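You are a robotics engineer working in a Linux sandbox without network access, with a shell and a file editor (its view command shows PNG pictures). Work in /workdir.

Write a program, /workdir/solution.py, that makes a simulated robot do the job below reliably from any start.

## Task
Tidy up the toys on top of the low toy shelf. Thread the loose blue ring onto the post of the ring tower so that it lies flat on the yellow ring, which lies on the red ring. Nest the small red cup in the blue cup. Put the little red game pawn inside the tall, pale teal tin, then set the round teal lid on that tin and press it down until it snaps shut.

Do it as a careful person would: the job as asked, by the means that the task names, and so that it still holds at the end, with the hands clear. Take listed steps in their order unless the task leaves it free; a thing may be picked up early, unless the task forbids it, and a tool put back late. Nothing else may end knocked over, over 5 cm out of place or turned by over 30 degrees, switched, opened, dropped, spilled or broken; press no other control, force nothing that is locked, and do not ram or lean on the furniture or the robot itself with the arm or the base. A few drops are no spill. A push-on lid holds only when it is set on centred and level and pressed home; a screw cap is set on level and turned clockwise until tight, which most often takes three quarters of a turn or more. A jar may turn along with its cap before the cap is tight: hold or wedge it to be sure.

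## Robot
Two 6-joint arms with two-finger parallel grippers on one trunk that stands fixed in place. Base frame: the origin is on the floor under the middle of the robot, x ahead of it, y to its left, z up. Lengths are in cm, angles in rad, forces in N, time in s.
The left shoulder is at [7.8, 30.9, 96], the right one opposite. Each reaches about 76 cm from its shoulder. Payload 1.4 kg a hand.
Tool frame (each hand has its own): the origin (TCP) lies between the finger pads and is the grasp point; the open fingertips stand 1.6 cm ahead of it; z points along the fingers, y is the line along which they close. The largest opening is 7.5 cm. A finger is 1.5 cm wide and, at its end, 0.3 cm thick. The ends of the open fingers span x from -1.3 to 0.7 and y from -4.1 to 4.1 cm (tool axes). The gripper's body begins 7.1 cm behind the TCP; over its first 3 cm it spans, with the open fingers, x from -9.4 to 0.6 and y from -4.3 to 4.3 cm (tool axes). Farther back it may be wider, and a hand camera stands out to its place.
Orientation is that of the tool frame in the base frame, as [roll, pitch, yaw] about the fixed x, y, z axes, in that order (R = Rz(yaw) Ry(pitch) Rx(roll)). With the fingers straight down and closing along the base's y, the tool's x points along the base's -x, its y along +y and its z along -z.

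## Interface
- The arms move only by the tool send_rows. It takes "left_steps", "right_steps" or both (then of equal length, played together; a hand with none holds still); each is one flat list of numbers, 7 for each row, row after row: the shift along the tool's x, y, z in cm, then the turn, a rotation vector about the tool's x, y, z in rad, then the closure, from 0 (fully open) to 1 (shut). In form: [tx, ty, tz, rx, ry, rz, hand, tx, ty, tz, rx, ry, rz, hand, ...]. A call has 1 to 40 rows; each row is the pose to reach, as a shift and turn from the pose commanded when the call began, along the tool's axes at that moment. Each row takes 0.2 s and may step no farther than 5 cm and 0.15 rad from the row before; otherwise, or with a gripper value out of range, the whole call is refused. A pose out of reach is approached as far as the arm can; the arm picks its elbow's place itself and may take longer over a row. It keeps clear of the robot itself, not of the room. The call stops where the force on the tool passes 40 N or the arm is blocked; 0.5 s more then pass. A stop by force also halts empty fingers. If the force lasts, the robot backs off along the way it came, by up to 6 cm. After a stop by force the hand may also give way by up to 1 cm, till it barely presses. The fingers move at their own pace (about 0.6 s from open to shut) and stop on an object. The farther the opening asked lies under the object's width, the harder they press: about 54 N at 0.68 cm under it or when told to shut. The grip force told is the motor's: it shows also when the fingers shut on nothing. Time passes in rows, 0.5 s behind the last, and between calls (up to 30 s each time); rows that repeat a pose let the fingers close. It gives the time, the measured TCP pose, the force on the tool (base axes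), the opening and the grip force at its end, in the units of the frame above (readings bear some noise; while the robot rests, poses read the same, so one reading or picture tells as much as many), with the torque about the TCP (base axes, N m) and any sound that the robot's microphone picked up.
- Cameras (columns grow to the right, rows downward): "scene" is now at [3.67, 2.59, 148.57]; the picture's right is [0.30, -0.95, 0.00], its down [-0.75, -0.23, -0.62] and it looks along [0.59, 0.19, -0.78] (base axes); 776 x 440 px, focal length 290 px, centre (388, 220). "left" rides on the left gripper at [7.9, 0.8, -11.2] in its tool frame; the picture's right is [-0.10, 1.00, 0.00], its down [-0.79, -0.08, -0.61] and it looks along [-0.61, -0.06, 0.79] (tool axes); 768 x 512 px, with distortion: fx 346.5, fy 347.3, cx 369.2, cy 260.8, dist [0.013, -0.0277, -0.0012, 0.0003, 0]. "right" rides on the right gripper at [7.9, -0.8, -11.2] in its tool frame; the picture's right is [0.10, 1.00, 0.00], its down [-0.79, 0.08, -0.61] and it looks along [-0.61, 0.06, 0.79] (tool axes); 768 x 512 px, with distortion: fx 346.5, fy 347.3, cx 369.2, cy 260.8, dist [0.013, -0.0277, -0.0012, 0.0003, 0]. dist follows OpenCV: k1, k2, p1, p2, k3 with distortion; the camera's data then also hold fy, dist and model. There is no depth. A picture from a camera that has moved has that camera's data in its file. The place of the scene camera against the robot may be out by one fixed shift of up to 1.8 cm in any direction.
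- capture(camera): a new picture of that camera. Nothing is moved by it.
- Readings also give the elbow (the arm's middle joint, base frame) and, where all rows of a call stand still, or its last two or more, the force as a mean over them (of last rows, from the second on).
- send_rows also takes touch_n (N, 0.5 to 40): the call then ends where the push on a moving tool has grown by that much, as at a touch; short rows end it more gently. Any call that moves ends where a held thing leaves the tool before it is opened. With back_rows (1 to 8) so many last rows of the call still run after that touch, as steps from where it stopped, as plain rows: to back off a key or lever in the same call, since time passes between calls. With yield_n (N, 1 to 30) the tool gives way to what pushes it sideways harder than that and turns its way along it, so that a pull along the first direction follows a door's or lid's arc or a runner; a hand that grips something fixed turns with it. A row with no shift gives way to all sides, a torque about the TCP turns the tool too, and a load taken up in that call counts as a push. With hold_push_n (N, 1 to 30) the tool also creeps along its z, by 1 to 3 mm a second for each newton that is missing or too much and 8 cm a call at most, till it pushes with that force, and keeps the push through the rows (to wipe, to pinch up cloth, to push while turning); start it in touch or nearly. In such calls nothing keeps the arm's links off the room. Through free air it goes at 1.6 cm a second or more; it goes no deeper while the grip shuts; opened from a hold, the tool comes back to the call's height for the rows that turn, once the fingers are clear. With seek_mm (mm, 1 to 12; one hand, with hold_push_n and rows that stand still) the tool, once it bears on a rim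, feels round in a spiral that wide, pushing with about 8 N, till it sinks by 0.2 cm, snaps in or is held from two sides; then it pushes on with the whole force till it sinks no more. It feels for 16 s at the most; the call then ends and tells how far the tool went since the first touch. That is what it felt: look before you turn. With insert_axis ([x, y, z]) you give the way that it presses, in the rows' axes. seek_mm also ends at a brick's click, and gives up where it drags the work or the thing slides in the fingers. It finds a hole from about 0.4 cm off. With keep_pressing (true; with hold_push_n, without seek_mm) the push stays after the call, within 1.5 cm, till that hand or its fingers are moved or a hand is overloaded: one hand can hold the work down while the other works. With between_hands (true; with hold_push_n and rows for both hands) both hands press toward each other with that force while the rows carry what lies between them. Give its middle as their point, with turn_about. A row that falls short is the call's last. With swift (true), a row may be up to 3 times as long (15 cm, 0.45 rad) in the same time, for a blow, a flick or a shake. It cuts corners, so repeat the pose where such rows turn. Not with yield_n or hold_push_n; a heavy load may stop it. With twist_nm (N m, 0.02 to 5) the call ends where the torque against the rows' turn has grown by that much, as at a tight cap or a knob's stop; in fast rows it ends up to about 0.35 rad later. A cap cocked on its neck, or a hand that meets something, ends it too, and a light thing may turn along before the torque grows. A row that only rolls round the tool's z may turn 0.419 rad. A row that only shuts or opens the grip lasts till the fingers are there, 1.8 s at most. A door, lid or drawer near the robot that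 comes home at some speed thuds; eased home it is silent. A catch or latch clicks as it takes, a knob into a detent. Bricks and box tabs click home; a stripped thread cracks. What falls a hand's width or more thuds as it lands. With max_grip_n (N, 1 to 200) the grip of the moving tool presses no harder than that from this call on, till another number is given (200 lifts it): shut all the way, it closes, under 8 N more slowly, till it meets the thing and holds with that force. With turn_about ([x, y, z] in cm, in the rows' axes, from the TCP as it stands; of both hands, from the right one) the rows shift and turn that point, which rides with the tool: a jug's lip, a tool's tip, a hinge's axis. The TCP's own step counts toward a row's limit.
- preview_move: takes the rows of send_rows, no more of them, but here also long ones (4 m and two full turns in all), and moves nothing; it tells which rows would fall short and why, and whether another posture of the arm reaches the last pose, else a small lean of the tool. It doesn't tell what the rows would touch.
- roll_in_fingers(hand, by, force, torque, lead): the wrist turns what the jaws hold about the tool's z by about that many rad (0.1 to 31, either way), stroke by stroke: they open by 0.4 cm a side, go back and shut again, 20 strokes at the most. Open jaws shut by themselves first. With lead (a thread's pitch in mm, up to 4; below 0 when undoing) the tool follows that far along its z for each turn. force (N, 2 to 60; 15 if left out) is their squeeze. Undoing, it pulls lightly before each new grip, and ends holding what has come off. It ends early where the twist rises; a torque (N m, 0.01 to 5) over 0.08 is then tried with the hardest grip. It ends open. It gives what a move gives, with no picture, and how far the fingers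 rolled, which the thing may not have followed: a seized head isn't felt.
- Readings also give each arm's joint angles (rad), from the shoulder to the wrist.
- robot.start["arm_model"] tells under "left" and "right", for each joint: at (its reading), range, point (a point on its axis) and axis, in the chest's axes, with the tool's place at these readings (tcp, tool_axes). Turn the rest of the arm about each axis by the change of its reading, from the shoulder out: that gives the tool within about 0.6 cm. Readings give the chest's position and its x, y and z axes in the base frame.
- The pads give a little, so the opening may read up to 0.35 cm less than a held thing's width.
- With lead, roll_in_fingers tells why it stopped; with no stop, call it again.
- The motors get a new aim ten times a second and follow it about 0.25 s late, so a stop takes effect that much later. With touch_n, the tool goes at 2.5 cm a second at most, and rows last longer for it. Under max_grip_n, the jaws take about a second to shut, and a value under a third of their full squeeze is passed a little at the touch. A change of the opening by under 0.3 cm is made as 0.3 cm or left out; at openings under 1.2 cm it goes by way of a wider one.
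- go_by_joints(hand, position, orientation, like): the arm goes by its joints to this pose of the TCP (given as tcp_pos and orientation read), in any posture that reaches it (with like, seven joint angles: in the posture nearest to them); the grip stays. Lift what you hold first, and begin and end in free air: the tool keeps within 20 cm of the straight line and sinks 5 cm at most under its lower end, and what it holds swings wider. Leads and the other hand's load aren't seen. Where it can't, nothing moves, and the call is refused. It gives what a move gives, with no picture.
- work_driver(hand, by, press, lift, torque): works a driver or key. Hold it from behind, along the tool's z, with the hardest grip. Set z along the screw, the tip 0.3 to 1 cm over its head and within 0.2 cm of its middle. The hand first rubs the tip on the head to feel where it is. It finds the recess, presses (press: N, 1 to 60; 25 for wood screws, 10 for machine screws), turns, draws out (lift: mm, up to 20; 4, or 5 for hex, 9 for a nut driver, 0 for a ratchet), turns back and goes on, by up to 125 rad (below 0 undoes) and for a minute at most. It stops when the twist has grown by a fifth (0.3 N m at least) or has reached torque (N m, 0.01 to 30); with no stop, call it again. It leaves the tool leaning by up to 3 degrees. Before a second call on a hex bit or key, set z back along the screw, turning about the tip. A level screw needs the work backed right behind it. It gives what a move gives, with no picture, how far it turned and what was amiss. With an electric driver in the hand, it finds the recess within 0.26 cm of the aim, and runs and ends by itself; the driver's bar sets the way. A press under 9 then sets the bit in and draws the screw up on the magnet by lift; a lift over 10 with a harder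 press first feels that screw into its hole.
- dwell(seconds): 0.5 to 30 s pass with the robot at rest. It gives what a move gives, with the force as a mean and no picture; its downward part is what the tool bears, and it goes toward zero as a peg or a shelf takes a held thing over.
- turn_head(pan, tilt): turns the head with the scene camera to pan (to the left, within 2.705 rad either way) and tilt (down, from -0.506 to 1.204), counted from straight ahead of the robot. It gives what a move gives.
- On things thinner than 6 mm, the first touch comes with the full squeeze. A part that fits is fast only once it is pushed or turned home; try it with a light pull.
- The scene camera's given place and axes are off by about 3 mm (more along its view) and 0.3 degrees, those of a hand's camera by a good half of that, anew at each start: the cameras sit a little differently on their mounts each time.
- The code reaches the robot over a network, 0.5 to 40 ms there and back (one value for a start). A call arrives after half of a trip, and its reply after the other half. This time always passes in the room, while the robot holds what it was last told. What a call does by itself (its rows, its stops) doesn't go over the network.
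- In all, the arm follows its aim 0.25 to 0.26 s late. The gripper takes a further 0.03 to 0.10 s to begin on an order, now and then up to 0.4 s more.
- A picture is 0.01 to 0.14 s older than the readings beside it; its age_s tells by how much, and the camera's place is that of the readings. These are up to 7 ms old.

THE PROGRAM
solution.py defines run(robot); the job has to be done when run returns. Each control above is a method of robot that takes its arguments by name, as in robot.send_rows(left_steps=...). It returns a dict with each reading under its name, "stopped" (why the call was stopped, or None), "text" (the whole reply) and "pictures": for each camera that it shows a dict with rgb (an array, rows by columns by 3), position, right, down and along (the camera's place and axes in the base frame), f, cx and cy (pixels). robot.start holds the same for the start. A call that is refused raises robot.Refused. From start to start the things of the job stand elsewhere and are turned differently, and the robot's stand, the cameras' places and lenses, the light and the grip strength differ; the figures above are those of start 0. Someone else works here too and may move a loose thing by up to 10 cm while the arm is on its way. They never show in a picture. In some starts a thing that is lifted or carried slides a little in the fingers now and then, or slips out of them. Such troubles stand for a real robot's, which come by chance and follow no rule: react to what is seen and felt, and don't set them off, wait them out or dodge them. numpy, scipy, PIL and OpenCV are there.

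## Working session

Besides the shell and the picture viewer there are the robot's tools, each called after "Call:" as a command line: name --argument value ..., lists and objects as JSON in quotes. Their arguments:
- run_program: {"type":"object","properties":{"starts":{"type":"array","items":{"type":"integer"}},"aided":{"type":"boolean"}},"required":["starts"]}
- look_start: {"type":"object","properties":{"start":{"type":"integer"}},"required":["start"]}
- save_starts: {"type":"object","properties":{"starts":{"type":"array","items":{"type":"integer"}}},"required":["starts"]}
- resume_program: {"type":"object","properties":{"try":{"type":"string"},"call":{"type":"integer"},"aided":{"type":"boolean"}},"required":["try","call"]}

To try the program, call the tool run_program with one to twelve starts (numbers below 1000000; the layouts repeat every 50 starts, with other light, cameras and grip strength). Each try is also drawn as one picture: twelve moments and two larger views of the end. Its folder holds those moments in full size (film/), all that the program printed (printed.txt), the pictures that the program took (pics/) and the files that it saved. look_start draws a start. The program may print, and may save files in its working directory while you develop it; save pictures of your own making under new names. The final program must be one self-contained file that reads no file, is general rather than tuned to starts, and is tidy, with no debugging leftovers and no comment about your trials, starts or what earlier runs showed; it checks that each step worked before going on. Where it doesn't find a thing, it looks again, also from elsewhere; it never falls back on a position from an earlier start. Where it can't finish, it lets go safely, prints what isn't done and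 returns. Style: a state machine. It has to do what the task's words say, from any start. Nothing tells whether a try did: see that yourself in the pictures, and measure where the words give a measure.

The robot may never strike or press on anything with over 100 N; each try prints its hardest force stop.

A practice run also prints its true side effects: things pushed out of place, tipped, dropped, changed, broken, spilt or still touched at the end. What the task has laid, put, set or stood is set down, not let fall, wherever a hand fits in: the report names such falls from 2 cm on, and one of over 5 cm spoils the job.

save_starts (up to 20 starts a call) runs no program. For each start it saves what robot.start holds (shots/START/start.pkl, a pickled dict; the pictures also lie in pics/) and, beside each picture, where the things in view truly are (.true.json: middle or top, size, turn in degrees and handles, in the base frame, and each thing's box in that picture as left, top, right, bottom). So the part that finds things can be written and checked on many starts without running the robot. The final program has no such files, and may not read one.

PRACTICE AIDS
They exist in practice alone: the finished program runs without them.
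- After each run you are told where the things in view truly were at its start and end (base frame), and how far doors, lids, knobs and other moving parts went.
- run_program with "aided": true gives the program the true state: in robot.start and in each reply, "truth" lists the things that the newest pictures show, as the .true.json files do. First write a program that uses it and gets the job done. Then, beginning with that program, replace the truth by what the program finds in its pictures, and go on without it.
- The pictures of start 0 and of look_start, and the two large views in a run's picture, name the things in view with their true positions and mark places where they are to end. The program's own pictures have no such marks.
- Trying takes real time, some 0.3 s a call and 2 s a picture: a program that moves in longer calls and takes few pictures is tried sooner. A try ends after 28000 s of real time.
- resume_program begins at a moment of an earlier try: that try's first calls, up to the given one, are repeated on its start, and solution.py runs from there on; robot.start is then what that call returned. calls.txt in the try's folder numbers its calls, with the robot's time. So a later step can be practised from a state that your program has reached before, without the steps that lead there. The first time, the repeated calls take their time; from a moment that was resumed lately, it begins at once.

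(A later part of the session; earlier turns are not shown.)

```bash
cd /workdir; cat src/g_plan.py
```

```text
# ----------------------------------------------------------------------------- planning

PARKED = np.array([-0.6, -0.35, 1.85, 1.4, 0, 0])
OVERLOOKING = np.array([0.45, -0.1, 1.95, 0.95, 0, 0])
TILTS = np.radians(np.arange(10, 63, 4))
WIDE_TILTS = np.radians(np.arange(-32, 63, 6))
HEADINGS = np.radians([0, -12, 12, -25, 25, -40, 40, -60, 60])
WIDE_HEADINGS = np.radians([0, -30, 30, -60, 60, -90, 90])
TRAVEL_HEIGHT = SHELF_TOP + 16
STAND_OFF = 7.0
HOVER = 1.0
BEST_MERIT = 3.75


def grasp_pose(job, thing, tilt, heading):
    """The tool's pose in which the fingers, leaning by tilt toward the heading, take the thing."""
    axes = tool_axes(tilt, heading)
    across = axes[:, 1] - thing.axis * (axes[:, 1] @ thing.axis)
    axes = turn_onto(axes[:, 1], across / length(across)) @ axes
    height = job.grip_height if thing.tilt < 1 else thing.height * (0.8 if thing.tilt < 2.4 else 0.35)
    pad = [0.1 - 0.42 * job.bite, 0, 1.6 - 0.91 * job.bite]
    pose = frame(thing.place + height * thing.axis - axes @ pad, axes)
    return shifted(pose, UP * max(SHELF_TOP + 0.15 - carry(pose, finger_points(0))[:, 2].min(), 0))


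def tool_for(hold, foot, heading):
    """The tool's pose that has the held frame upright with its origin at that place."""
    axes = tool_axes(0, heading)
    axes = turn_onto(axes @ hold[:3, 2], UP) @ axes
    return frame(foot - axes @ hold[:3, 3], axes)


def hold_under(load, tilt, ahead=0.0):
    """The frame that stands upright under the load's points while the tool leans by tilt."""
    axes = tool_axes(tilt, 0)
    points = load @ axes.T
    return frame(np.r_[points[:, :2].mean(axis=0) - [ahead, 0], points[:, 2].min()] @ axes, axes.T)


def way_back(pose):
    """The direction halfway between upward and backward along the fingers."""
    way = UP - pose[:3, 2]
    return way / length(way)


def backed(pose, distance):
    return shifted(pose, distance * way_back(pose))


@dataclass(order=True)
class Stance:
    """A pose of the tool, with its heading and the held frame that it sets so high above a place."""
    merit: float = -np.inf
    pose: np.ndarray = field(default=None, compare=False)
    heading: float = field(default=0.0, compare=False)
    hold: np.ndarray = field(default=None, compare=False)
    height: float = field(default=0.0, compare=False)


class Planner:
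    """Finds poses and ways for a hand that keep clear of the shelf, the wall and the things."""

    def __init__(self, shelf, hand):
        self.shelf, self.hand = shelf, hand

    def gaps(self, path, opening, load=None, near=None):
        """The least gap at each of the joint positions. load has points in the tool frame.

        The fingers may touch the thing named near, and then the shelf as well.
        """
        hand = self.hand
        tips = finger_points(round(opening, 1))
        tips = tips if load is None else np.vstack([tips, load])
        local = np.vstack([np.c_[tips, np.zeros(len(tips))], BODY_BALLS])
        balls = np.array([np.vstack([np.c_[carry(hand.pose_at(joints), local[:, :3]), local[:, 3]],
                                     hand.arm.link_balls(joints + hand.offsets) + [*hand.errors[6:9], 0]])
                          for joints in path])
        points, spared = balls[..., :3], np.where(np.arange(balls.shape[1]) < len(tips), 100.0, 0)
        gaps = np.minimum(self.shelf.back - points[..., 0], points[..., 2] - SHELF_TOP + spared * bool(near))
        for thing in self.shelf.things.values():
            close = np.hypot(*(points[..., :2] - thing.place[:2]).T).T < thing.radius + 9
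            distances = thing.distance(points[close]) + (spared * close)[close] * (thing.name == near)
            gaps[close] = np.minimum(gaps[close], distances)
        return (gaps - balls[..., 3]).min(axis=1)

    def merit(self, poses, thing, opening):
        """How good a row of poses at the thing is. The last one is to give a view of it."""
        leeway = min(map(self.hand.leeway, poses))
        if leeway < 0.02:
            return -np.inf
        gap = self.gaps(map(self.hand.joints_for, poses), opening, near=thing.name).min()
        if gap < -0.2:
            return -np.inf
        others = [other for other in self.shelf.things.values() if other.name != thing.name]
        covered = hidden((poses[-1] @ self.hand.mount)[:3, 3], thing.points, others).mean()
        return (min(gap, 2.0) + 2 * min(gap - 0.8, 0) - 3 * covered
                + 5 * min(leeway, 0.35) + 30 * min(leeway - 0.07, 0))

    def headings(self, place, turns=HEADINGS):
        """Headings to try at a place, each with its cost."""
        x, y, _ = place - self.hand.arm.base
        return [(np.arctan2(y, x) + turned, 0.4 * abs(turned)) for turned in turns]

    def pick_stance(self, job, tilt):
        thing, best = self.shelf.things[job.thing], Stance()
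        headings = self.headings(thing.place)
        if 1 < thing.tilt < 2.4:
            headings = [(np.arctan2(thing.axis[1], thing.axis[0]) + turned, 0) for turned in (0, np.pi)]
        for heading, cost in headings:
            if BEST_MERIT - cost > best.merit:
                pose = grasp_pose(job, thing, tilt, heading)
                grip = inverse(pose) @ thing.pose
                upright_at = tilt if job is PAWN else np.arctan2(-grip[0, 2], -grip[2, 2])
                poses = [backed(pose, distance) for distance in (0, STAND_OFF / 2, STAND_OFF)]
                merit = self.merit(poses, thing, job.opening) - cost - abs(upright_at - job.best_tilt) ** 1.5 * 1.5
                best = max(best, Stance(merit, pose, heading, grip))
        return best

    def place_stance(self, job, grip):
        target, best = self.shelf.things[job.target], Stance()
        load = Thing(job.thing, grip).points
        holds = [grip]
        if job is PAWN:
            holds = [hold_under(load, tilt, ahead) for tilt in TILTS for ahead in (-0.8, 0, 0.8, 1.6)]
        for height, hold in sorted(((self.lowest_foot(job, hold), hold) for hold in holds),
                                   key=lambda pair: pair[0]):
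            fall = max(height - job.seat - 2.5, 0)
            for heading, cost in self.headings(target.place):
                if BEST_MERIT - cost - fall > best.merit:
                    pose = tool_for(hold, target.place + UP * height, heading)
                    hover = shifted(pose, UP * (job.rim + HOVER - height))
                    if self.hand.leeway(pose) > 0.02:
                        merit = self.merit([hover] if job is PAWN else [pose, hover], target, job.release_opening)
                        best = max(best, Stance(merit - cost - fall, pose, heading, hold, height))
        return best

    @staticmethod
    def lowest_foot(job, hold):
        """How low the held frame can go in the target before the gripper comes near its wall."""
        if not job.wall:
            return job.seat
        fingers = finger_points(job.release_opening)
        balls = np.vstack([np.c_[fingers, np.zeros(len(fingers))], BODY_BALLS])
        points = carry(inverse(hold), balls[:, :3])
        over_wall = np.abs(np.hypot(points[:, 0], points[:, 1]) - job.wall) < balls[:, 3] + 0.5
        return max(job.seat, (job.rim + 0.3 - points[:, 2] + balls[:, 3])[over_wall].max(initial=0))

    def rest_stance(self, job, grip):
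        """Where the held thing is best set on the shelf: in the open, and as upright as can be."""
        shelf, best = self.shelf, Stance()
        spots = level_grid(np.arange(shelf.front + 8, shelf.back - 7, 3.0), np.arange(-21.0, 22, 3)).reshape(-1, 3)
        room = np.min([thing.distance(spots + UP) for thing in shelf.things.values()], axis=0)
        appeal = np.minimum(room, 9) - 0.1 * np.linalg.norm(spots[:, :2] - [shelf.front, 0], axis=1)
        load = Thing(job.thing, grip).points
        holds = [grip] + [hold_under(load, tilt) for tilt in WIDE_TILTS]
        for hold in sorted(holds, key=lambda hold: -hold[:3, 2] @ grip[:3, 2]):
            askew = 5 * length(hold[:3, 2] - grip[:3, 2])
            for spot in spots[np.argsort(-appeal)[:12]]:
                for heading, cost in self.headings(spot, WIDE_HEADINGS):
                    if BEST_MERIT - cost - askew > best.merit:
                        pose = tool_for(hold, spot, heading)
                        merit = self.merit([pose, backed(pose, STAND_OFF)], Thing(job.thing, pose @ grip), job.opening)
                        best = max(best, Stance(merit - cost - askew, pose, heading, hold))
        return best

    def view_stance(self, thing):
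        """Where the hand best looks at the thing from above the tall toys."""
        best = Stance()
        for tilt in (0.2, 0.4, 0.6):
            for heading, cost in self.headings(thing.place):
                axes = tool_axes(tilt, heading)
                pose = frame(thing.middle + axes[:, 2] * (TRAVEL_HEIGHT + 4 - thing.middle[2]) / axes[2, 2], axes)
                best = max(best, Stance(self.merit([pose], thing, self.hand.opening) - cost - tilt, pose))
        return best

    def retreats(self, joints, load):
        """Ways, as lists of joint positions, that lead from a place to above the tall toys."""
        pose = self.hand.pose_at(joints)
        rise = TRAVEL_HEIGHT - carry(pose, finger_points(0) if load is None else load)[:, 2].min()
        ways = [UP - back * pose[:3, 2] for back in (0, 1, 3)]
        raised = [np.clip(self.hand.joints_for(shifted(pose, way * max(rise, 4) / way[2])),
                          Arm.LOW + 0.05, Arm.HIGH - 0.05) for way in ways]
        folded = np.r_[joints[0], PARKED[1:]]
        return [[]] * int(rise < 1.5) + [[stop] for stop in raised] + [[raised[1], folded], [folded]]

    def route(self, goal, load=None):
        """The joint positions by which the hand gets to the goal on the shortest clear way."""
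        start, opening = self.hand.joints, self.hand.opening
        routes = [np.array([start, *out, *back[::-1], goal])
                  for out in self.retreats(start, load) for back in self.retreats(goal, load)]
        ends = self.gaps([start, goal], opening, load)
        shortfalls = []
        routes.sort(key=lambda route: np.linalg.norm(np.diff(route, axis=0), axis=1).sum() + 0.1 * len(route))
        for route in routes:
            path = np.vstack([np.linspace(a, b, int(length(b - a) / 0.06) + 2) for a, b in zip(route, route[1:])])
            from_ends = np.linalg.norm(path[:, None] - [start, goal], axis=2)
            wanted = np.minimum((ends - 0.2 + 6 * from_ends).min(axis=1), 2.5)
            shortfalls.append((wanted - self.gaps(path, opening, load)).max())
            if shortfalls[-1] < 0:
                break
        if min(shortfalls) > 1.5:
            raise Setback(f"the {self.hand.side} hand has no clear way")
        return routes[np.argmin(shortfalls)][1:]


@dataclass
class Plan:
    merit: float
    hand: Hand
    tilt: float
    heading: float


def plan_job(shelf, hands, job):
    """The hand, tilt and heading with which the thing is best taken.

    A grip that can't take it to its target will do if need be, for it can be set down on the way.
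    """
    plans = []
    for hand in hands:
        planner = Planner(shelf, hand)
        for tilt in TILTS if shelf.things[job.thing].tilt < 1 else WIDE_TILTS:
            pick = planner.pick_stance(job, tilt)
            if pick.pose is not None:
                place = max(planner.place_stance(job, pick.hold).merit, -6)
                plans.append(Plan(pick.merit + place, hand, tilt, pick.heading))
    if not plans:
        raise Setback(f"no hand can get at the {job.thing}")
    return max(plans, key=lambda plan: plan.merit)
```

```bash
cd /workdir; cat src/h_tidier.py
```

```text
# ----------------------------------------------------------------------------- the state machine

HEAD_POSES = [(0.0, 1.0), (0.3, 0.85), (-0.3, 1.15)]
SEARCH_SIDES = (0, 18, -18, 36, -36)
HELD_FAST = spread(0.04, 0.04, 0.006, 0.006)
SLID = spread(0.4, 0.4, 0.08, 0.08)
LID_SHIFTS = (0, 0.2, -0.2, 0, 0.35, -0.35)
MOST_SETBACKS = 9


class State(Enum):
    SURVEY = auto()
    CHOOSE = auto()
    SEARCH = auto()
    INSPECT = auto()
    PLAN = auto()
    REACH = auto()
    GRASP = auto()
    CARRY = auto()
    LOWER = auto()
    SEAT = auto()
    PRESS = auto()
    RELEASE = auto()
    CHECK = auto()
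    RECOVER = auto()
    SET_DOWN = auto()
    GIVE_UP = auto()
    DONE = auto()


class Tidier:
    """Each state is a method that returns the next state, or raises a Setback."""

    def __init__(self, robot):
        self.robot = robot
        self.hands = [Hand(robot, side) for side in ("left", "right")]
        self.hand = self.hands[0]
        self.shelf = self.view = None
        self.job = self.plan_made = self.stance = self.grip = None
        self.pushes, self.lid_is_shut = 0, False
        self.done, self.missed, self.setbacks = set(), set(), Counter()

    def run(self):
        state = State.SURVEY
        while state is not State.DONE:
            try:
                state = getattr(self, state.name.lower())()
            except (Setback, self.robot.Refused, np.linalg.LinAlgError) as setback:
                print(f"{state.name}: {setback}")
                self.setbacks[self.job] += 1
                state = State.RECOVER if self.setbacks[self.job] < 2 * MOST_SETBACKS else State.GIVE_UP
        for job in JOBS:
            print(f"{'Done' if job in self.done else 'NOT done'}: {job.wording}")

    # ---- seeing

    def look(self, *needed):
        """Takes a picture with the working hand and updates its pose, its grip and the things.

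        Tells whether a thing has been moved.
        """
        hand, shelf, before = self.hand, self.shelf, dict(self.shelf.things)
        view = self.view = hand.view()
        shelf.balance(view, hand.side)
        leans = [0] if hand.has_looked else [0, -0.07, 0.07]
        fit, things, camera = max((self.fit_hand_view(view, [a, b, 0]) for a in leans for b in leans),
                                  key=lambda outcome: outcome[0].confirmed)
        lost = []
        if doubted := self.doubted(fit.matches):
            view.pose = camera if fit.confirmed > 60 else hand.pose @ hand.mount
            shelf.search(view, doubted, sure=0.8)
            lost = [name for name in doubted if name not in shelf.things and fit.matches[name].share < 0.2]
            shelf.things = before | shelf.things
            fit, things, camera = self.fit_hand_view(view, change_to(view.pose, hand.pose @ hand.mount)[3:])
        seen = {name for name, match in fit.matches.items() if match.is_fair}
        shelf.things.update({thing.name: thing for thing in things if thing.name in seen})
        if seen:
            hand.learn(camera @ inverse(hand.mount), fit.doubt)
        view.pose = hand.pose @ hand.mount
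        if self.grip is not None and self.fit_grip(view):
            seen.add(self.job.thing)
        for name in [*needed, *(name for name in lost if name not in self.missed)]:
            if name not in seen:
                self.missed.add(name)
                if self.job and name == self.job.thing:
                    shelf.things.pop(name, None)
                raise Setback(f"the {name} does not show where it should be")
        return any(length(shelf.things[name].middle - thing.middle) > 2
                   or length(shelf.things[name].axis - thing.axis) > 0.4 for name, thing in before.items())

    def doubted(self, matches):
        """The things that don't fit a hand's view as they should. The job's own has to fit well."""
        least = dict.fromkeys(matches, 0.35)
        if self.job is not None:
            least[self.job.thing] = 0.7
            if self.shelf.is_at_target(self.job):
                least[self.job.target] = 0
        return [name for name, match in matches.items() if match.expected > 20 and match.share < least[name]]

    def fit_hand_view(self, view, lean):
        """Fits copies of the things to a hand's view, starting with the tool turned by lean."""
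        hand = self.hand
        tool = nudged(hand.pose, np.r_[0, 0, 0, lean])
        view.pose = tool @ hand.mount
        things = self.shelf.copies()
        standing = STANDING if hand.has_looked else ON_SHELF / 4
        doubts = {thing.name: LOOSE if thing.is_loose else standing for thing in things}
        held = None
        if self.grip is not None:
            held = Thing(self.job.thing, tool @ self.grip)
            things.append(held)
        reaches = (24, 16, 10, 6, 4, 3, 3) if hand.has_looked else (40, 30, 20, 12, 8, 5, 3, 3)
        return fit_view(view, things, doubts, reaches, hand.pose_doubt(), tool[:3, 3], held), things, view.pose

    def fit_grip(self, view):
        """Refines how the thing sits in the fingers, or finds it anew where it has slid."""
        name, others = self.job.thing, self.shelf.things.values()
        kept, slid = (Thing(name, self.hand.pose @ self.grip) for _ in range(2))
        fit_view(view, [slid, *others], {name: SLID}, (24, 16, 10, 6, 4))
        outcomes = []
        for held, trust in ((kept, 1.0), (slid, 0.85)):
            held.parts = [replace(part, look=part.look and "plain") for part in held.parts]
            match = fit_view(view, [held, *others], {name: HELD_FAST}, (4, 3, 3)).matches[name]
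            outcomes.append((trust * match.confirmed, match, held))
        _, match, held = max(outcomes, key=lambda outcome: outcome[0])
        if match.is_fair:
            self.grip = inverse(self.hand.pose) @ held.pose
        return match.is_fair

    def sees_into_tin(self):
        """Whether the last picture has the tin's dark opening where it belongs."""
        tin, lid = self.shelf.things["tin"], Thing("lid", self.hand.pose @ self.grip)
        _, _, offsets = measure(self.view, replace(tin, parts=tin.parts[:1]), [lid], 6)
        return np.isfinite(offsets).sum() > 0.5 * len(offsets)

    def look_from_head(self, pan, tilt):
        """Takes a scene picture and searches it for the toys that are not where they were."""
        self.robot.turn_head(pan=pan, tilt=tilt)
        view = View(self.robot.capture(camera="scene")["pictures"]["scene"])
        self.shelf = shelf = self.shelf or Shelf(view)
        shelf.balance(view, "scene")
        if "plant" not in shelf.things:
            shelf.find_plant(view)
        things = shelf.copies()
        fit = fit_view(view, things, {thing.name: STANDING for thing in things}, (8, 5, 3, 3),
                       spread(1.5, 1.5, 0.007, 0.007), view.pose[:3, 3])
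        kept = {thing.name for thing in things if fit.matches[thing.name].share > 0.5 and not thing.is_loose
                and length(thing.place - shelf.things[thing.name].place) < 1}
        shelf.search(view, [name for name in self.toys_out() if name not in kept], sure=0.5)

    def toys_out(self):
        """The toys that are neither put away nor in the hand."""
        away = [job.thing for job in JOBS if job in self.done or (job is self.job and self.grip is not None)]
        return [name for name in TOYS if name not in away]

    def missing(self):
        return [name for name in self.toys_out() if name not in self.shelf.things]

    def is_met(self):
        """Whether the job's thing is where it belongs, by all that has been seen and heard."""
        job, shelf = self.job, self.shelf
        if not shelf.is_at_target(job):
            return False
        if job in (PAWN, LID):
            return job is PAWN or self.lid_is_shut
        thing = shelf.things[job.thing]
        miss = thing.place - shelf.seated(job).place
        return length(miss[:2]) < 0.8 and miss[2] < 0.7 and thing.tilt < 0.15

    # ---- moving

    @property
    def planner(self):
        return Planner(self.shelf, self.hand)

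    @property
    def load(self):
        """Points of the held thing in the tool frame."""
        return None if self.grip is None else Thing(self.job.thing, self.grip).points

    def use(self, hand):
        if hand is not self.hand:
            self.park()
            self.hand = hand

    def travel(self, joints, watching=True):
        """Goes there over the toys. False where it halts because one of them has been moved."""
        for stop in self.planner.route(joints, self.load):
            self.hand.swing_to(stop, pace=2.5 if self.grip is None else 1.6)
            if self.grip is not None:
                self.check_grip()
            if watching and self.look():
                return False
        return True

    def park(self):
        parked = PARKED * [self.hand.inward, 1, 1, 1, 1, 1]
        if np.abs(self.hand.joints - parked).max() > 0.1:
            self.travel(parked, watching=False)

    def go_and_see(self, thing):
        """Looks at the thing from above with the hand that is best placed, or that holds a toy."""
        hands = self.hands if self.grip is None else [self.hand]
        stance, hand = max(((Planner(self.shelf, hand).view_stance(thing), hand) for hand in hands),
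                           key=lambda pair: pair[0].merit + (pair[1] is self.hand))
        if stance.pose is not None:
            self.use(hand)
            self.travel(hand.joints_for(stance.pose), watching=False)
        self.look()

    def is_over_target(self):
        target = self.shelf.things.get(self.job.target)
        return target is not None and length((self.hand.pose[:3, 3] - target.place)[:2]) < target.radius + 1

    def rise(self):
        """Lifts the hand a little. Over the target it goes straight up till it is above the rim."""
        hand = self.hand
        lowest = carry(hand.pose, finger_points(0) if self.grip is None else self.load)[:, 2].min()
        if self.is_over_target():
            hand.slide_to(shifted(hand.pose, UP * max(SHELF_TOP + self.job.rim + RUN_UP - lowest, 0)))
        elif lowest < TRAVEL_HEIGHT - 3:
            hand.slide_to(backed(shifted(hand.pose, UP), 3))

    def pick_pose(self):
        return grasp_pose(self.job, self.shelf.things[self.job.thing], self.plan_made.tilt, self.plan_made.heading)

    def place_pose(self, height):
        """The tool's pose that has the held thing's foot so high above the target's foot."""
        hold = self.stance.hold if self.job is PAWN else self.grip
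        return tool_for(hold, self.shelf.things[self.job.target].place + UP * height, self.stance.heading)

    def line_up(self, goal, way, tolerance, *needed):
        """Approaches the goal till a picture shows the hand there. False where a thing has been moved."""
        for _ in range(5):
            self.hand.approach(goal(), way)
            if self.look(*needed):
                return False
            miss = change_to(goal(), self.hand.pose)
            if length(miss[:2]) < tolerance and abs(miss[2]) < 0.3:
                return True
            tolerance *= 1.25
        raise Setback(f"the hand does not come into line with the {needed[-1]}")

    def holds(self):
        return -0.7 < self.hand.reading("gripper_width") - self.job.width < 0.4

    def check_grip(self):
        if not self.holds():
            raise Setback(f"the fingers do not hold the {self.job.thing} "
                          f"(opening {self.hand.reading('gripper_width')} cm)")

    def has_snapped(self):
        self.lid_is_shut |= self.job is LID and "snap" in self.hand.sounds
        return self.job is LID and self.lid_is_shut

    # ---- the states

    def survey(self):
        """With the arms out of the way, finds the toys."""
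        if self.shelf is None:
            for hand in self.hands:
                hand.reset_aim()
                hand.swing_to(np.r_[hand.joints[0], PARKED[1:]])
                hand.swing_to(PARKED * [hand.inward, 1, 1, 1, 1, 1])
        else:
            self.park()
        for head_pose in HEAD_POSES:
            self.look_from_head(*head_pose)
            if not self.missing():
                break
        for hand in self.hands:
            if not hand.has_looked:
                self.use(hand)
                self.travel(OVERLOOKING * [hand.inward, 1, 1, 1, 1, 1], watching=False)
                self.look()
                self.park()
        return State.CHOOSE

    def choose(self):
        """Takes up the next job that is still to do."""
        left = [job for job in JOBS if job not in self.done and self.setbacks[job] < MOST_SETBACKS
                and (job is not LID or PAWN in self.done)]
        if not left:
            self.park()
            return State.DONE
        self.job = left[0]
        if {self.job.thing, self.job.target} & set(self.missing()):
            return State.SEARCH
        return State.INSPECT if self.shelf.is_at_target(self.job) else State.PLAN

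    def search(self):
        """Looks for what the job lacks with the hands' cameras, from above each part of the shelf."""
        job, shelf = self.job, self.shelf
        for side in SEARCH_SIDES:
            self.go_and_see(Thing("pawn", frame([shelf.back - 11, side, SHELF_TOP])))
            shelf.search(self.view, self.missing(), sure=0.8)
            if job.thing in shelf.things and job.target in shelf.things:
                return State.CHOOSE
        self.setbacks[job] += 2
        raise Setback(f"not to be found: {', '.join(self.missing())}")

    def inspect(self):
        """Takes a close look at a thing that seems to be on its target already."""
        self.go_and_see(self.shelf.things[self.job.thing])
        return State.CHECK if self.is_met() else State.PLAN

    def plan(self):
        self.plan_made = plan_job(self.shelf, self.hands, self.job)
        self.use(self.plan_made.hand)
        return State.REACH

    def reach(self):
        """Brings the open fingers round the thing, looking at it on the way."""
        hand, name, way = self.hand, self.job.thing, way_back(self.pick_pose())
        hand.set_fingers(self.job.opening)
        arrived = (self.travel(hand.joints_for(backed(self.pick_pose(), STAND_OFF)))
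                   and self.line_up(lambda: backed(self.pick_pose(), RUN_UP), way, 0.6, name)
                   and self.line_up(self.pick_pose, way, 0.25, name))
        if not arrived:
            self.setbacks[self.job] += 0.5
        return State.GRASP if arrived else State.CHOOSE

    def grasp(self):
        """Shuts the fingers on the thing and lifts it."""
        hand, job = self.hand, self.job
        hand.set_fingers(0, job.force)
        self.check_grip()
        self.grip = inverse(hand.pose) @ self.shelf.things.pop(job.thing).pose
        self.grip[1, 3] = 0
        hand.sounds, self.pushes, self.lid_is_shut = "", 0, False
        self.rise()
        self.check_grip()
        self.look(job.thing)
        return State.CARRY

    def carry(self):
        """Takes the thing to above its target."""
        self.stance = self.planner.place_stance(self.job, self.grip)
        if self.stance.pose is None or self.stance.merit < -6:
            self.setbacks[self.job] += 1
            return State.SET_DOWN
        above = self.place_pose(self.job.rim + HOVER + RUN_UP)
        if not self.travel(self.hand.joints_for(above)):
            return self.carry_anew()
        return State.SEAT if self.job is LID else State.LOWER

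    def carry_anew(self):
        self.setbacks[self.job] += 0.5
        return State.CARRY if self.setbacks[self.job] < MOST_SETBACKS else State.SET_DOWN

    def lower(self):
        """Lines the thing up over the target's rim, and lowers it as far as the fingers can go."""
        hand, job = self.hand, self.job
        if not self.line_up(lambda: self.place_pose(job.rim + HOVER), UP, job.tolerance, job.thing, job.target):
            return self.carry_anew()
        for height in np.linspace(job.rim, self.stance.height, int((job.rim - self.stance.height) / 2.5) + 2)[1:]:
            hand.slide_to(self.place_pose(height), pace=0.5)
            if change_to(hand.pose, self.place_pose(height))[2] > 0.8:
                raise Setback(f"the {job.thing} does not go down")
        self.check_grip()
        if self.look(job.target):
            raise Setback("a toy has been moved")
        return State.RELEASE

    def seat(self):
        """Sets the lid on the middle of the rim, or a little beside it where it has not gone home there.

        A tin that comes along when the lid is lifted off it is shut.
        """
        hand, job = self.hand, self.job
        if self.pushes == len(LID_SHIFTS):
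            raise Setback("the lid does not snap shut")
        aside = tool_axes(0, self.stance.heading) @ [-LID_SHIFTS[self.pushes], 0, 0]
        for attempt in range(4):
            start = hand.pose
            hand.slide_to(self.place_pose(job.rim + RUN_UP))
            moved = self.look(job.thing)
            if (attempt or self.pushes) and not self.sees_into_tin():
                hand.slide_to(start, pace=0.4)
                self.lid_is_shut = True
                break
            if moved:
                return self.carry_anew()
            goal = shifted(self.place_pose(job.rim - 0.2), aside)
            hand.approach(goal, UP)
            if self.has_snapped() or length(change_to(goal, hand.pose)[:2]) < job.tolerance:
                break
        self.check_grip()
        return State.PRESS

    def press(self):
        """Pushes harder and harder till the lid has snapped or the arm can do no more, then eases off."""
        self.pushes += 1
        with suppress(Setback):
            for force in (6, 11, 15, 19, 23, 27):
                if force < 15 or not self.has_snapped():
                    self.hand.push_down(force)
        self.hand.push_down(2)
        return State.RELEASE if self.has_snapped() else State.SEAT

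    def release(self):
        """Opens the fingers and draws them away."""
        hand, job = self.hand, self.job
        clear = self.place_pose(job.rim + HOVER) if job is PAWN else shifted(hand.pose, 2.5 * UP)
        hand.set_fingers(job.release_opening)
        self.grip, self.shelf.things[job.thing] = None, self.shelf.seated(job)
        hand.slide_to(clear)
        hand.slide_to(backed(hand.pose, 4))
        if job is PAWN:
            self.look(job.target)
            self.shelf.search(self.view, [job.thing], sure=0.8)
        else:
            self.look(job.thing)
        return State.CHECK

    def check(self):
        """Ticks the job off if the thing is where it belongs."""
        if not self.is_met():
            raise Setback(f"the {self.job.thing} does not sit right on the {self.job.target}")
        self.shelf.join(self.job)
        self.done.add(self.job)
        return State.SURVEY

    def recover(self):
        """Gets the hand free after a setback, and takes stock of what it holds."""
        hand, job = self.hand, self.job
        if job is None:
            return State.SURVEY
        hand.take(self.robot.dwell(seconds=1.0))
        if self.grip is not None and not self.holds():
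            self.grip = None
            if self.is_over_target():
                self.shelf.things[job.thing] = self.shelf.seated(job)
        if self.grip is None:
            if hand.opening == 0:
                hand.set_fingers(job.release_opening)
            self.rise()
            return State.SURVEY
        if self.has_snapped():
            return State.RELEASE
        self.rise()
        if self.setbacks[job] % 3 >= 2 or self.setbacks[job] >= MOST_SETBACKS or self.pushes == len(LID_SHIFTS):
            return State.SET_DOWN
        self.go_and_see(self.shelf.things[job.target])
        return State.CARRY

    def set_down(self):
        """Sets the held thing on the shelf, to be taken anew. A fallen cup tips upright there."""
        hand, job = self.hand, self.job
        stance = self.planner.rest_stance(job, self.grip)
        if stance.pose is None:
            return State.GIVE_UP
        self.travel(hand.joints_for(backed(stance.pose, STAND_OFF)), watching=False)
        if self.look():
            raise Setback("a toy has been moved")
        lowest = carry(stance.pose, self.load)[:, 2].min()
        hand.approach(shifted(stance.pose, UP * (SHELF_TOP - lowest)), way_back(stance.pose))
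        foot = (hand.pose @ self.grip)[:2, 3]
        hand.set_fingers(job.opening)
        self.grip, self.shelf.things[job.thing] = None, Thing(job.thing, frame([*foot, SHELF_TOP]))
        hand.slide_to(backed(hand.pose, STAND_OFF))
        return State.SURVEY

    def give_up(self):
        """Lowers what the hand holds till it rests on something, lets go and draws the hand away."""
        hand = self.hand
        with suppress(Setback, self.robot.Refused):
            if self.grip is not None:
                way_down = SHELF_TOP - carry(hand.pose, self.load)[:, 2].min()
                hand.send([shifted(hand.aim, way_down * UP)], touch_n=10)
        with suppress(Setback, self.robot.Refused):
            self.grip = None
            hand.set_fingers(FULL_OPENING)
            hand.slide_to(backed(hand.pose, STAND_OFF))
            if self.shelf is not None:
                self.park()
        return State.DONE


def run(robot):
    Tidier(robot).run()
```

```bash
cd /workdir; cat hooks.py; cat e12.py; cat mk.sh; cat summ.py; cat t_plan.py
```

```text
# ---- development hooks
import pickle, sys
np.set_printoptions(precision=2, suppress=True, linewidth=200)
_NAMES={('tower ring',6.4):'ring',('ring tower',11.0):'tower',('stacking cup',5.2):'red cup',('stacking cup',6.0):'blue cup',('game pawn',2.6):'pawn',('tea caddy',10.0):'tin',('tea caddy lid',10.4):'lid'}
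_LOG=open('log.txt','w'); _DATA=[]; _CALLS=[]; _T=[0.0]; _TRUTH={}; _LAST={}
def _log(*a): print('%6.1f'%_T[0],*a,file=_LOG,flush=True)
class _Robot:
    def __init__(s,r): s._r=r; s.start=r.start; s.Refused=r.Refused
    def __getattr__(s,n):
        f=getattr(s._r,n)
        def call(**k):
            rep=f(**k); _T[0]=rep.get('t',_T[0]); _LAST['rep']=rep
            _CALLS.append((n,k,{a:b for a,b in rep.items() if a not in('pictures','truth')},_LAST.get('aim')))
            if rep.get('pictures'): _LAST['pic']=list(rep['pictures'].values())[0]
            for t in rep.get('truth') or []:
                nm=_NAMES.get((t['name'],t['size'][0]))
                if nm and 'centre' in t: _TRUTH[nm]=np.r_[t['centre'][:2],t['foot_top_z'][0],t['tilt']]
            extra={a:b for a,b in rep.items() if 'sound' in a or 'heard' in a}
            if rep.get('stopped') or extra: _log('   !',n,rep.get('stopped'),extra)
            return rep
        return call
def _wrap(cls,name,after):
    f=getattr(cls,name)
    def g(self,*a,**k):
        try: r=f(self,*a,**k)
        except Exception as e:
            after(self,a,k,e); raise
        after(self,a,k,r); return r
    setattr(cls,name,g)
def _after_look(s,a,k,r):
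    h=s.hand; fit,things,view=_LAST['fit']; n=len(_DATA)
    if s.grip is not None: things=things[:-1]+[Thing(s.job.thing,view.pose@inverse(h.mount)@s.grip)]
    _DATA.append(dict(t=_T[0],pic={**_LAST['pic'],'rgb':cv2.imencode('.jpg',np.asarray(_LAST['pic']['rgb']),[1,97])[1]},cam=view.pose,things=[(t.name,t.pose,[(p.look,p.profile) for p in t.parts]) for t in things],loose=[t.name for t in things if t.is_loose],back=s.shelf.back,tool=h.pose,opening=h.reading('gripper_width'),truth=dict(_TRUTH),mount=h.mount,gain=s.shelf.gains[h.side],job=s.job and s.job.thing,held=s.grip is not None))
    _log('  look',n,h.side,'d',fit.change[:3],np.degrees(fit.change[3:]).round(1),' '.join('%s:%d/%d'%(n,m.confirmed,m.expected) for n,m in fit.matches.items() if m.expected))
    if s.job:
        j=s.job; tg=s.shelf.things.get(j.target); th=Thing(j.thing,h.pose@s.grip) if s.grip is not None else s.shelf.things.get(j.thing)
        if th and tg:
            _log('       rel',th.place-tg.place,'lean',np.degrees(th.axis[:2]).round(1),'T%.0f'%np.degrees(th.tilt),'L'*th.is_loose,'grip',(inverse(h.pose)@th.pose)[:3,3],'true',_TRUTH[j.thing]-_TRUTH[j.target] if j.thing in _TRUTH and j.target in _TRUTH else '')
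def _after_fit(s,a,k,r):
    if not isinstance(r,Exception):
        if s.hand.has_looked or _LAST.get('fitpic') is not a[0] or r[0].confirmed>_LAST['fit'][0].confirmed:
            import copy; _LAST['fit']=(r[0],r[1],copy.copy(a[0])); _LAST['fitpic']=a[0]
_wrap(Tidier,'look',_after_look); _wrap(Tidier,'fit_hand_view',_after_fit)
_wrap(Tidier,'look_from_head',lambda s,a,k,r:_log('  head',' '.join('%s%s%s%s'%(n,t.place[:2].round(1).tolist(),'T%.0f'%np.degrees(t.tilt) if t.tilt>0.1 else '','L%.1f'%(t.place[2]-70) if t.is_loose else '') for n,t in s.shelf.things.items())))
_wrap(Hand,'slide_to',lambda s,a,k,r:_log('    slide miss',change_to(s.pose,a[0])[:3],np.degrees(change_to(s.pose,a[0])[3:]).round(1),'F',s.reading('ft_force'),'w',s.reading('gripper_width')))
_wrap(Hand,'swing_to',lambda s,a,k,r:_log('    swing',s.side,s.pose[:3,3],'miss',change_to(s.pose,s.pose_at(a[0]))[:3],'w',s.reading('gripper_width')))
_wrap(Hand,'set_fingers',lambda s,a,k,r:_log('    fingers',a,s.reading('gripper_width'),s.reading('grasp_force')))
def _after_state(nm):
    def f(s,a,k,r):
        _log(nm.upper(),'->',r)
        if nm=='plan' and r is State.REACH: p=s.plan_made; _log('  plan',s.job.thing,p.hand.side,'tilt %.0f head %.0f merit %.1f'%(np.degrees(p.tilt),np.degrees(p.heading),p.merit))
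        if nm=='carry' and s.stance and s.stance.hold is not None: _log('  stance merit %.1f head %.0f height %.1f'%(s.stance.merit,np.degrees(s.stance.heading),s.stance.height))
    return f
for _s in State:
    if _s is not State.DONE: _wrap(Tidier,_s.name.lower(),_after_state(_s.name.lower()))
_run=run
def run(robot):
    try: _run(_Robot(robot))
    finally: pickle.dump(_DATA,open('data.pkl','wb')); pickle.dump(_CALLS,open('calls.pkl','wb'))

_wrap(Hand,'push_down',lambda s,a,k,r:_log('    push',a,s.pose[:3,3],'F',s.reading('ft_force'),s.sounds))

def _true(s,tag):
    s.robot.capture(camera=s.hand.side); j=s.job; d=_TRUTH[j.thing]-_TRUTH[j.target]; h=s.stance.heading; c,n=np.cos(h),np.sin(h)
    _log('    @',tag,'along %.2f across %.2f z %.1f tilt %.0f'%(d[0]*c+d[1]*n,-d[0]*n+d[1]*c,d[2],d[3]),'target',_TRUTH[j.target],s.hand.sounds)
_ph=Tidier.press
def _press(s):
    if _TRUTH: _true(s,'set')
    return _ph(s)
Tidier.press=_press

_send=Hand.send
def _send2(s,poses,**k):
    _LAST['aim']=(s.side,s.aim,poses[-1],s.arm.joints(poses[-1]),s.joints); return _send(s,poses,**k)
Hand.send=_send2

def _sweep(s):
    h=s.hand; np.set_printoptions(precision=2,suppress=True,linewidth=200)
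    h.slide_to(shifted(h.pose,6*UP))
    tilt=np.radians(25); sw=-0.25 if h.side=='left' else 0.25
    def q(e):
        sh=1.28-0.5*(e-0.24); return np.array([sw,sh,e,np.pi-tilt-sh-e,0,0])
    h.swing_to(np.r_[sw,0.3,1.7,np.pi-tilt-2.0,0,0]); h.swing_to(q(1.1))
    _log('offsets',h.offsets.round(3),h.errors[6:9])
    def meas():
        s.robot.capture(camera=h.side); T=_TRUTH['ring']; p=h.pose@s.grip; d=T[:3]-p[:3,3]
        return '%.1f,%.1f,%.0f'%(d[0],d[2],T[3]-np.degrees(Thing('ring',p).tilt))
    o=[]
    for e in (1.1,0.95,0.85,0.75,0.68,0.61,0.55,0.5,0.45,0.4):
        h.swing_to(q(e)); a=meas(); h.take(s.robot.dwell(seconds=2.5)); b=meas()
        o.append('e%.2f[%s > %s]'%(h.joints[2],a,b))
    _log('SWEEP',' '.join(o))
    return State.DONE
Tidier.carry=_sweep
#!/bin/bash
cd /workdir; cat src/*.py > built.py; cat built.py "$@" > solution.py; python -m py_compile solution.py && wc -l solution.py
import sys,glob,re,pickle,numpy as np
np.set_printoptions(precision=1,suppress=True,linewidth=200)
for pat in sys.argv[1:]:
  for d in sorted(glob.glob(f'runs/{pat}*'),key=lambda x:(x.split('_')[0],int(x.split('start')[1]))):
    L=open(d+'/log.txt').read().split('\n'); o=[]; looks=0
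    for l in L:
        m=re.match(r'\s*([\d.]+) (\s*)(.*)',l)
        if not m: continue
        t,ind,x=m.groups()
        if x.startswith('look'): looks+=1
        if x.startswith('plan'): w=x.split(); o.append('['+w[1][:4]+' '+w[-7][0]+w[-5]+']')
        elif x.startswith('!'): o.append('!'+t+x[1:].replace('send_rows','').replace('None','').replace("{'heard':",'').replace('{}','')[:70])
        elif not ind and '-> State.' not in x: o.append('<'+t+' '+x[:90]+'>')
        elif x.startswith('CARRY -> State.CARRY') or x.startswith('REACH -> State.CHOOSE') or x.startswith('LOWER -> State.CARRY') or x.startswith('SEAT -> State.CARRY') or x.startswith('SET_DOWN') or x.startswith('SEARCH') or x.startswith('INSPECT') or x.startswith('PRESS -> State.SEAT') or x.startswith('GIVE'): o.append('~'+t+x[:5])
    P=open(d+'/printed.txt').read()
    print(d[5:],'done',P.count('Done:'),'looks',looks,' '.join(o), P[-400:] if 'Traceback' in P else '')
from dev import *
import time,sys
np.set_printoptions(precision=1,suppress=True,linewidth=200)
class RB: pass
def world(s):
    T=shot_truth(s); rb=RB(); rb.start=shot(s); hands=[Hand(rb,k) for k in('left','right')]
    sh=Shelf.__new__(Shelf); sh.shapes=dict(SHAPES); sh.things={n:Thing(n,frame(p)) for n,p in T.items()}
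    pl=[t['centre'] for c in('scene','left','right') for t in json.load(open(f'shots/{s}/pics/000_{c}.true.json'))['things'] if 'plant' in t['name']]
    sh.back=pl[0][0]+19.7 if pl else 75; sh.front=sh.back-31
    if pl: sh.things['plant']=Thing('plant',frame([pl[0][0]+3,pl[0][1]+1,70]))
    return sh,hands
if __name__=='__main__':
  for s in range(40):
    sh,hands=world(s); o=[]; t0=time.time()
    for job in JOBS:
        if job.thing not in sh.things or job.target not in sh.things: o.append('-'); continue
        try: p=plan_job(sh,hands,job)
        except Setback: o.append('NONE'); continue
        pl=Planner(sh,p.hand); pk=pl.pick_stance(job,p.tilt); st=pl.place_stance(job,pk.hold); th=sh.things[job.thing]
        a=pk.pose; b=st.pose
        if b is None: o.append('HANDOVER'); continue
        g=pl.gaps([p.hand.joints_for(a)],job.opening,near=job.thing)[0]
        o.append('%s %2.0f m%.1f g%.1f l%.2f/%.2f'%(p.hand.side[0],np.degrees(np.arccos(-a[2,2])),p.merit,g,p.hand.leeway(a),p.hand.leeway(b))+(' t%2.0f f%.1f'%(np.degrees(np.arccos(-b[2,2])),st.height-job.seat) if job.wall else ''))
        sh.things.pop(job.thing)
    print(s,' | '.join(o),'%.1fs'%(time.time()-t0),flush=True)
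```

```bash
cd /workdir; ls runs | tail -30; cat e11.py; echo ------; cat e11h.py | tail -30; for r in runs/020_* runs/021_*; do echo $r; grep -v "look\|slide miss\|swing\|rel \|fingers\|head" $r/log.txt | tail -25 | cut -c1-260; done
```

```text
014_start13
014_start16
014_start17
014_start5
014_start8
015_start16
015_start17
016_start17
016_start20
016_start26
016_start3
016_start33
016_start9
017_start0
017_start10
017_start17
017_start19
017_start35
017_start9
018_start0
019_start0
019_start19
020_start0
021_start0
022_start0
022_start10
022_start14
022_start19
022_start29
022_start35

def run(robot):
    import time
    np.set_printoptions(precision=2,suppress=True,linewidth=200)
    st=dict(robot.start); s0=pickle.loads(START0); st.setdefault('arm_model',s0)
    arm=Arm(st,'right'); rep=[robot.start]
    def J():
        j=rep[0]['right_joint angles']; return np.array([j[0],j[1],j[3],j[4],np.pi/2-j[5],j[6]])
    def lid(r):
        t=[t for t in r['truth'] if 'lid' in t['name']][0]; return np.r_[t['centre'],t['tilt']]
    aim=[frame(rep[0]['right_tcp_pos'],Rotation.from_euler('xyz',rep[0]['right_orientation']).as_matrix())]
    rep[0]=robot.go_by_joints(hand='right',position=rep[0]['right_tcp_pos'],orientation=rep[0]['right_orientation'],like=rep[0]['right_joint angles'])
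    def go(q,n,ease=True):
        q0=arm.joints(aim[0]); rows=[]
        for sh in (easing(n-2) if ease else np.linspace(0,1,n+1)[1:]):
            p=arm.pose(q0+(q-q0)*sh); l=inverse(aim[0])@p; rows+=[*l[:3,3],*turn_vector(l[:3,:3]),1]
        aim[0]=p; rep[0]=robot.send_rows(right_steps=list(map(float,rows)))
        print('cmd',q[1:4],n,'rows; t',rep[0]['t'])
        for k in range(4):
            r=robot.capture(camera='right'); L=lid(r); p=arm.pose(J()); tcp=np.array(rep[0]['right_tcp_pos'])
            print('    q',J()[1:4],'read-cmd',(tcp-aim[0][:3,3])[[0,2]],'true-read',(L[:3]-tcp)[[0,2]],'tilt true %.0f read %.1f'%(L[3],np.degrees(np.pi-J()[1:4].sum())),'F',rep[0]['right_ft_force'])
            rep[0]=robot.dwell(seconds=0.5)
    P0=aim[0].copy(); rad=np.array([np.cos(J()[0]),np.sin(J()[0]),0])
    def at(dr,dz): return arm.joints(shifted(P0,dr*rad+dz*UP))
    for dr,dz,n in [(-8,2,8),(-3,2,6),(0,2,6),(1.5,2,6),(-3,2,6),(1.5,2,30),(-3,2,30),(2.3,0,6)]:
        go(at(dr,dz),n)
------
import pickle
START0=b'\x80\x04\x95\xad\x06\x00\x00\x00\x00\x00\x00}\x94(\x8c\x04left\x94}\x94(\x8c\x02at\x94]\x94(G\xbf\xdd\x88\xb9w\x85r\x9bG?\xba\xe5\xde\x15\xcal\xa0G\x00\x00\x00\x00\x00\x00\x00\x00G?\xf9\x10\x18\xe7W\x92\x8eG?\xf7p\xc3L\x1a\x8a\xc6G?\xf9E\x04\x81o\x00iG\xbf\xdd`\x95l\roTe\x8c\x05range\x94]\x94(]\x94(G\xc0\x04\xaa+\x17\x04\xffCG@\x08\'\xc5\xacG\x1bHe]\x94(G\xbf\xf8\x93\x01d\x84\x0e\x17G@\x00y\xd5\xe4\xa3\x83\'e]\x94(G\x00\x00\x00\x00\x00\x00\x00\x00G\x00\x00\x00\x00\x00\x00\x00\x00e]\x94(G?\xa1\xdf\xb98\x9bR\x00G@\x08oD\x91)\x88\x90e]\x94(G\xbf\xf8\x93\x01d\x84\x0e\x17G?\xf8\x93\x01d\x84\x0e\x17e]\x94(G?\xa1\xdf\xb98\x9bR\x00G@\x08\xda\x80If{_e]\x94(G\xc0\x00y\xd5\xe4\xa3\x83\'G@\x00y\xd5\xe4\xa3\x83\'ee\x8c\x05point\x94]\x94(]\x94(G@\x18\x00\x00\x00\x00\x00\x00G@>\x00\x00\x00\x00\x00\x00G\xc0\x10\\(\xf5\xc2\x8f\\e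]\x94(G@\x1f(\xf5\xc2\x8f\\)G@>\xe3\xd7\n=p\xa4G\x00\x00\x00\x00\x00\x00\x00\x00e]\x94(G@\x1f(\xf5\xc2\x8f\\)G@>\xe3\xd7\n=p\xa4G\x00\x00\x00\x00\x00\x00\x00\x00e]\x94(G@$\x8a=p\xa3\xd7\nG@@\x0f\\(\xf5\xc2\x8fG@:@\x00\x00\x00\x00\x00e]\x94(G@@Q\xeb\x85\x1e\xb8RG@E\x9e\xb8Q\xeb\x85\x1fG@=\xc2\x8f\\(\xf5\xc3e]\x94(G@B\x1a\xe1G\xae\x14{G@F\x82\x8f\\(\xf5\xc3G@6aG\xae\x14z\xe1e]\x94(G@@U\xc2\x8f\\(\xf6G@E\xa6fffffG@2\xd4z\xe1G\xae\x14ee\x8c\x04axis\x94]\x94(]\x94(G\x00\x00\x00\x00\x00\x00\x00\x00G\x00\x00\x00\x00\x00\x00\x00\x00G\xbf\xf0\x00\x00\x00\x00\x00\x00e]\x94(G\xbf\xdc\x7f\xcb\x92:)\xc7G?\xec\xa7\x1d\xe6\x9a\xd4,G\x00\x00\x00\x00\x00\x00\x00\x00e]\x94(G\x00\x00\x00\x00\x00\x00\x00\x00G\x00\x00\x00\x00\x00\x00\x00\x00G\x00\x00\x00\x00\x00\x00\x00\x00e]\x94(G\xbf\xdc\x7f\xcb\x92:)\xc7G?\xec\xa7\x1d\xe6\x9a\xd4,G\x00\x00\x00\x00\x00\x00\x00\x00e]\x94(G\xbf\xdc\x7f\xcb\x92:)\xc7G?\xec\xa7\x1d\xe6\x9a\xd4,G\x00\x00\x00\x00\x00\x00\x00\x00e]\x94(G?\xec\xa7\x1d\xe6\x9a\xd4,G?\xdc~($\x0bx\x03G?t\xe3\xbc\xd3Z\x85\x88e]\x94(G\xbfF\xf0\x06\x8d\xb8\xba\xc7G\xbf\x84z\xe1G\xae\x14{G?\xf0\x00\x00\x00\x00\x00\x00ee\x8c\x06slides\x94]\x94(\x89\x89\x89\x89\x89\x89\x89e\x8c\x03tcp\x94]\x94(G@<G\xae\x14z\xe1HG@E\xb5\xc2\x8f\\(\xf6G@\x16\xeb\x85\x1e\xb8Q\xece\x8c\ttool_axes\x94]\x94(]\x94(G\xbf\xf0\x00\x00\x00\x00\x00\x00G\xbfc\xa9*0U2aG\xbfJ6\xe2\xeb\x1cC-e]\x94(G\xbfc\xa9*0U2aG?\xef\xff.H\xe8\xa7\x1eG?\x84z\xe1G\xae\x14{e]\x94(G?F\xf0\x06\x8d\xb8\xba\xc7G?\x84z\xe1G\xae\x14{G\xbf\xf0\x00\x00\x00\x00\x00\x00eeu\x8c\x05right\x94}\x94(h\x03]\x94(G?\xe0\x0e\x94\xee9.\x1fG?\xcbRT`\xaad\xc3G\x00\x00\x00\x00\x00\x00\x00\x00G?\xf6\xf2<\xc8\xde*\xc3G?\xf8\x17X\xe2\x19e,G?\xf9@\x05>-b9G?\xdf\xc4\x86\xad-\xcb\x14eh\x05]\x94(]\x94(G\xc0\x04\xaa+\x17\x04\xffCG@\x08\'\xc5\xacG\x1bHe]\x94(G\xbf\xf8\x93\x01d\x84\x0e\x17G@\x00y\xd5\xe4\xa3\x83\'e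]\x94(G\x00\x00\x00\x00\x00\x00\x00\x00G\x00\x00\x00\x00\x00\x00\x00\x00e]\x94(G?\xa1\xdf\xb98\x9bR\x00G@\x08oD\x91)\x88\x90e]\x94(G\xbf\xf8\x93\x01d\x84\x0e\x17G?\xf8\x93\x01d\x84\x0e\x17e]\x94(G?\xa1\xdf\xb98\x9bR\x00G@\x08\xda\x80If{_e]\x94(G\xc0\x00y\xd5\xe4\xa3\x83\'G@\x00y\xd5\xe4\xa3\x83\'eeh\x0e]\x94(]\x94(G@\x18\x00\x00\x00\x00\x00\x00G\xc0>\x00\x00\x00\x00\x00\x00G\xc0\x10\\(\xf5\xc2\x8f\\e]\x94(G@\x1f\x00\x00\x00\x00\x00\x00G\xc0=\n=p\xa3\xd7\nG\x00\x00\x00\x00\x00\x00\x00\x00e]\x94(G@\x1f\x00\x00\x00\x00\x00\x00G\xc0=\n=p\xa3\xd7\nG\x00\x00\x00\x00\x00\x00\x00\x00e]\x94(G@)Q\xeb\x85\x1e\xb8RG\xc0:W\n=p\xa3\xd7G@9\xcc\xcc\xcc\xcc\xcc\xcde]\x94(G@A=p\xa3\xd7\n=G\xc0,\xbdp\xa3\xd7\n=G@=\xe6fffffe]\x94(G@B\xee\x14z\xe1G\xaeG\xc0)\n=p\xa3\xd7\nG@6s33333e]\x94(G@A0\xa3\xd7\n=qG\xc0,\xeb\x85\x1e\xb8Q\xecG@2\xf8Q\xeb\x85\x1e\xb8eeh\x17]\x94(]\x94(G\x00\x00\x00\x00\x00\x00\x00\x00G\x00\x00\x00\x00\x00\x00\x00\x00G?\xf0\x00\x00\x00\x00\x00\x00e]\x94(G\xbf\xde\xc8\xb49X\x10bG?\xec\r\xed(\x8c\xe7\x04G\x00\x00\x00\x00\x00\x00\x00\x00e]\x94(G\x00\x00\x00\x00\x00\x00\x00\x00G\x00\x00\x00\x00\x00\x00\x00\x00G\x00\x00\x00\x00\x00\x00\x00\x00e]\x94(G\xbf\xde\xc8\xb49X\x10bG?\xec\r\xed(\x8c\xe7\x04G\x00\x00\x00\x00\x00\x00\x00\x00e]\x94(G\xbf\xde\xc8\xb49X\x10bG?\xec\r\xed(\x8c\xe7\x04G\x00\x00\x00\x00\x00\x00\x00\x00e]\x94(G\xbf\xec\r\x1bqu\x8e"G\xbf\xde\xc8\xb49X\x10bG?\x88_\x06\xf6\x94Fte]\x94(G\xbf|C,\xa5zxlG\xbf\x88\xc7\xe2\x82@\xb7\x80G\xbf\xef\xff.H\xe8\xa7\x1eeeh ]\x94(\x89\x89\x89\x89\x89\x89\x89eh"]\x94(G@=\xe3\xd7\n=p\xa4G\xc0-G\xae\x14z\xe1HG@\x17\x99\x99\x99\x99\x99\x9aeh$]\x94(]\x94(G\xbf\xf0\x00\x00\x00\x00\x00\x00G\xbfv\x1eOv_\xd8\xaeG?|\xac\x081&\xe9ye]\x94(G\xbfv\x87+\x02\x0cI\xbaG?\xef\xff.H\xe8\xa7\x1eG\xbf\x88\xc7\xe2\x82@\xb7\x80e]\x94(G\xbf|C,\xa5zxlG\xbf\x88\xc7\xe2\x82@\xb7\x80G\xbf\xef\xff.H\xe8\xa7\x1eeeuu.'
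runs/020_start0
runs/021_start0grep: runs/020_start0/log.txt: No such file or directory
grep: runs/021_start0/log.txt: No such file or directory
```

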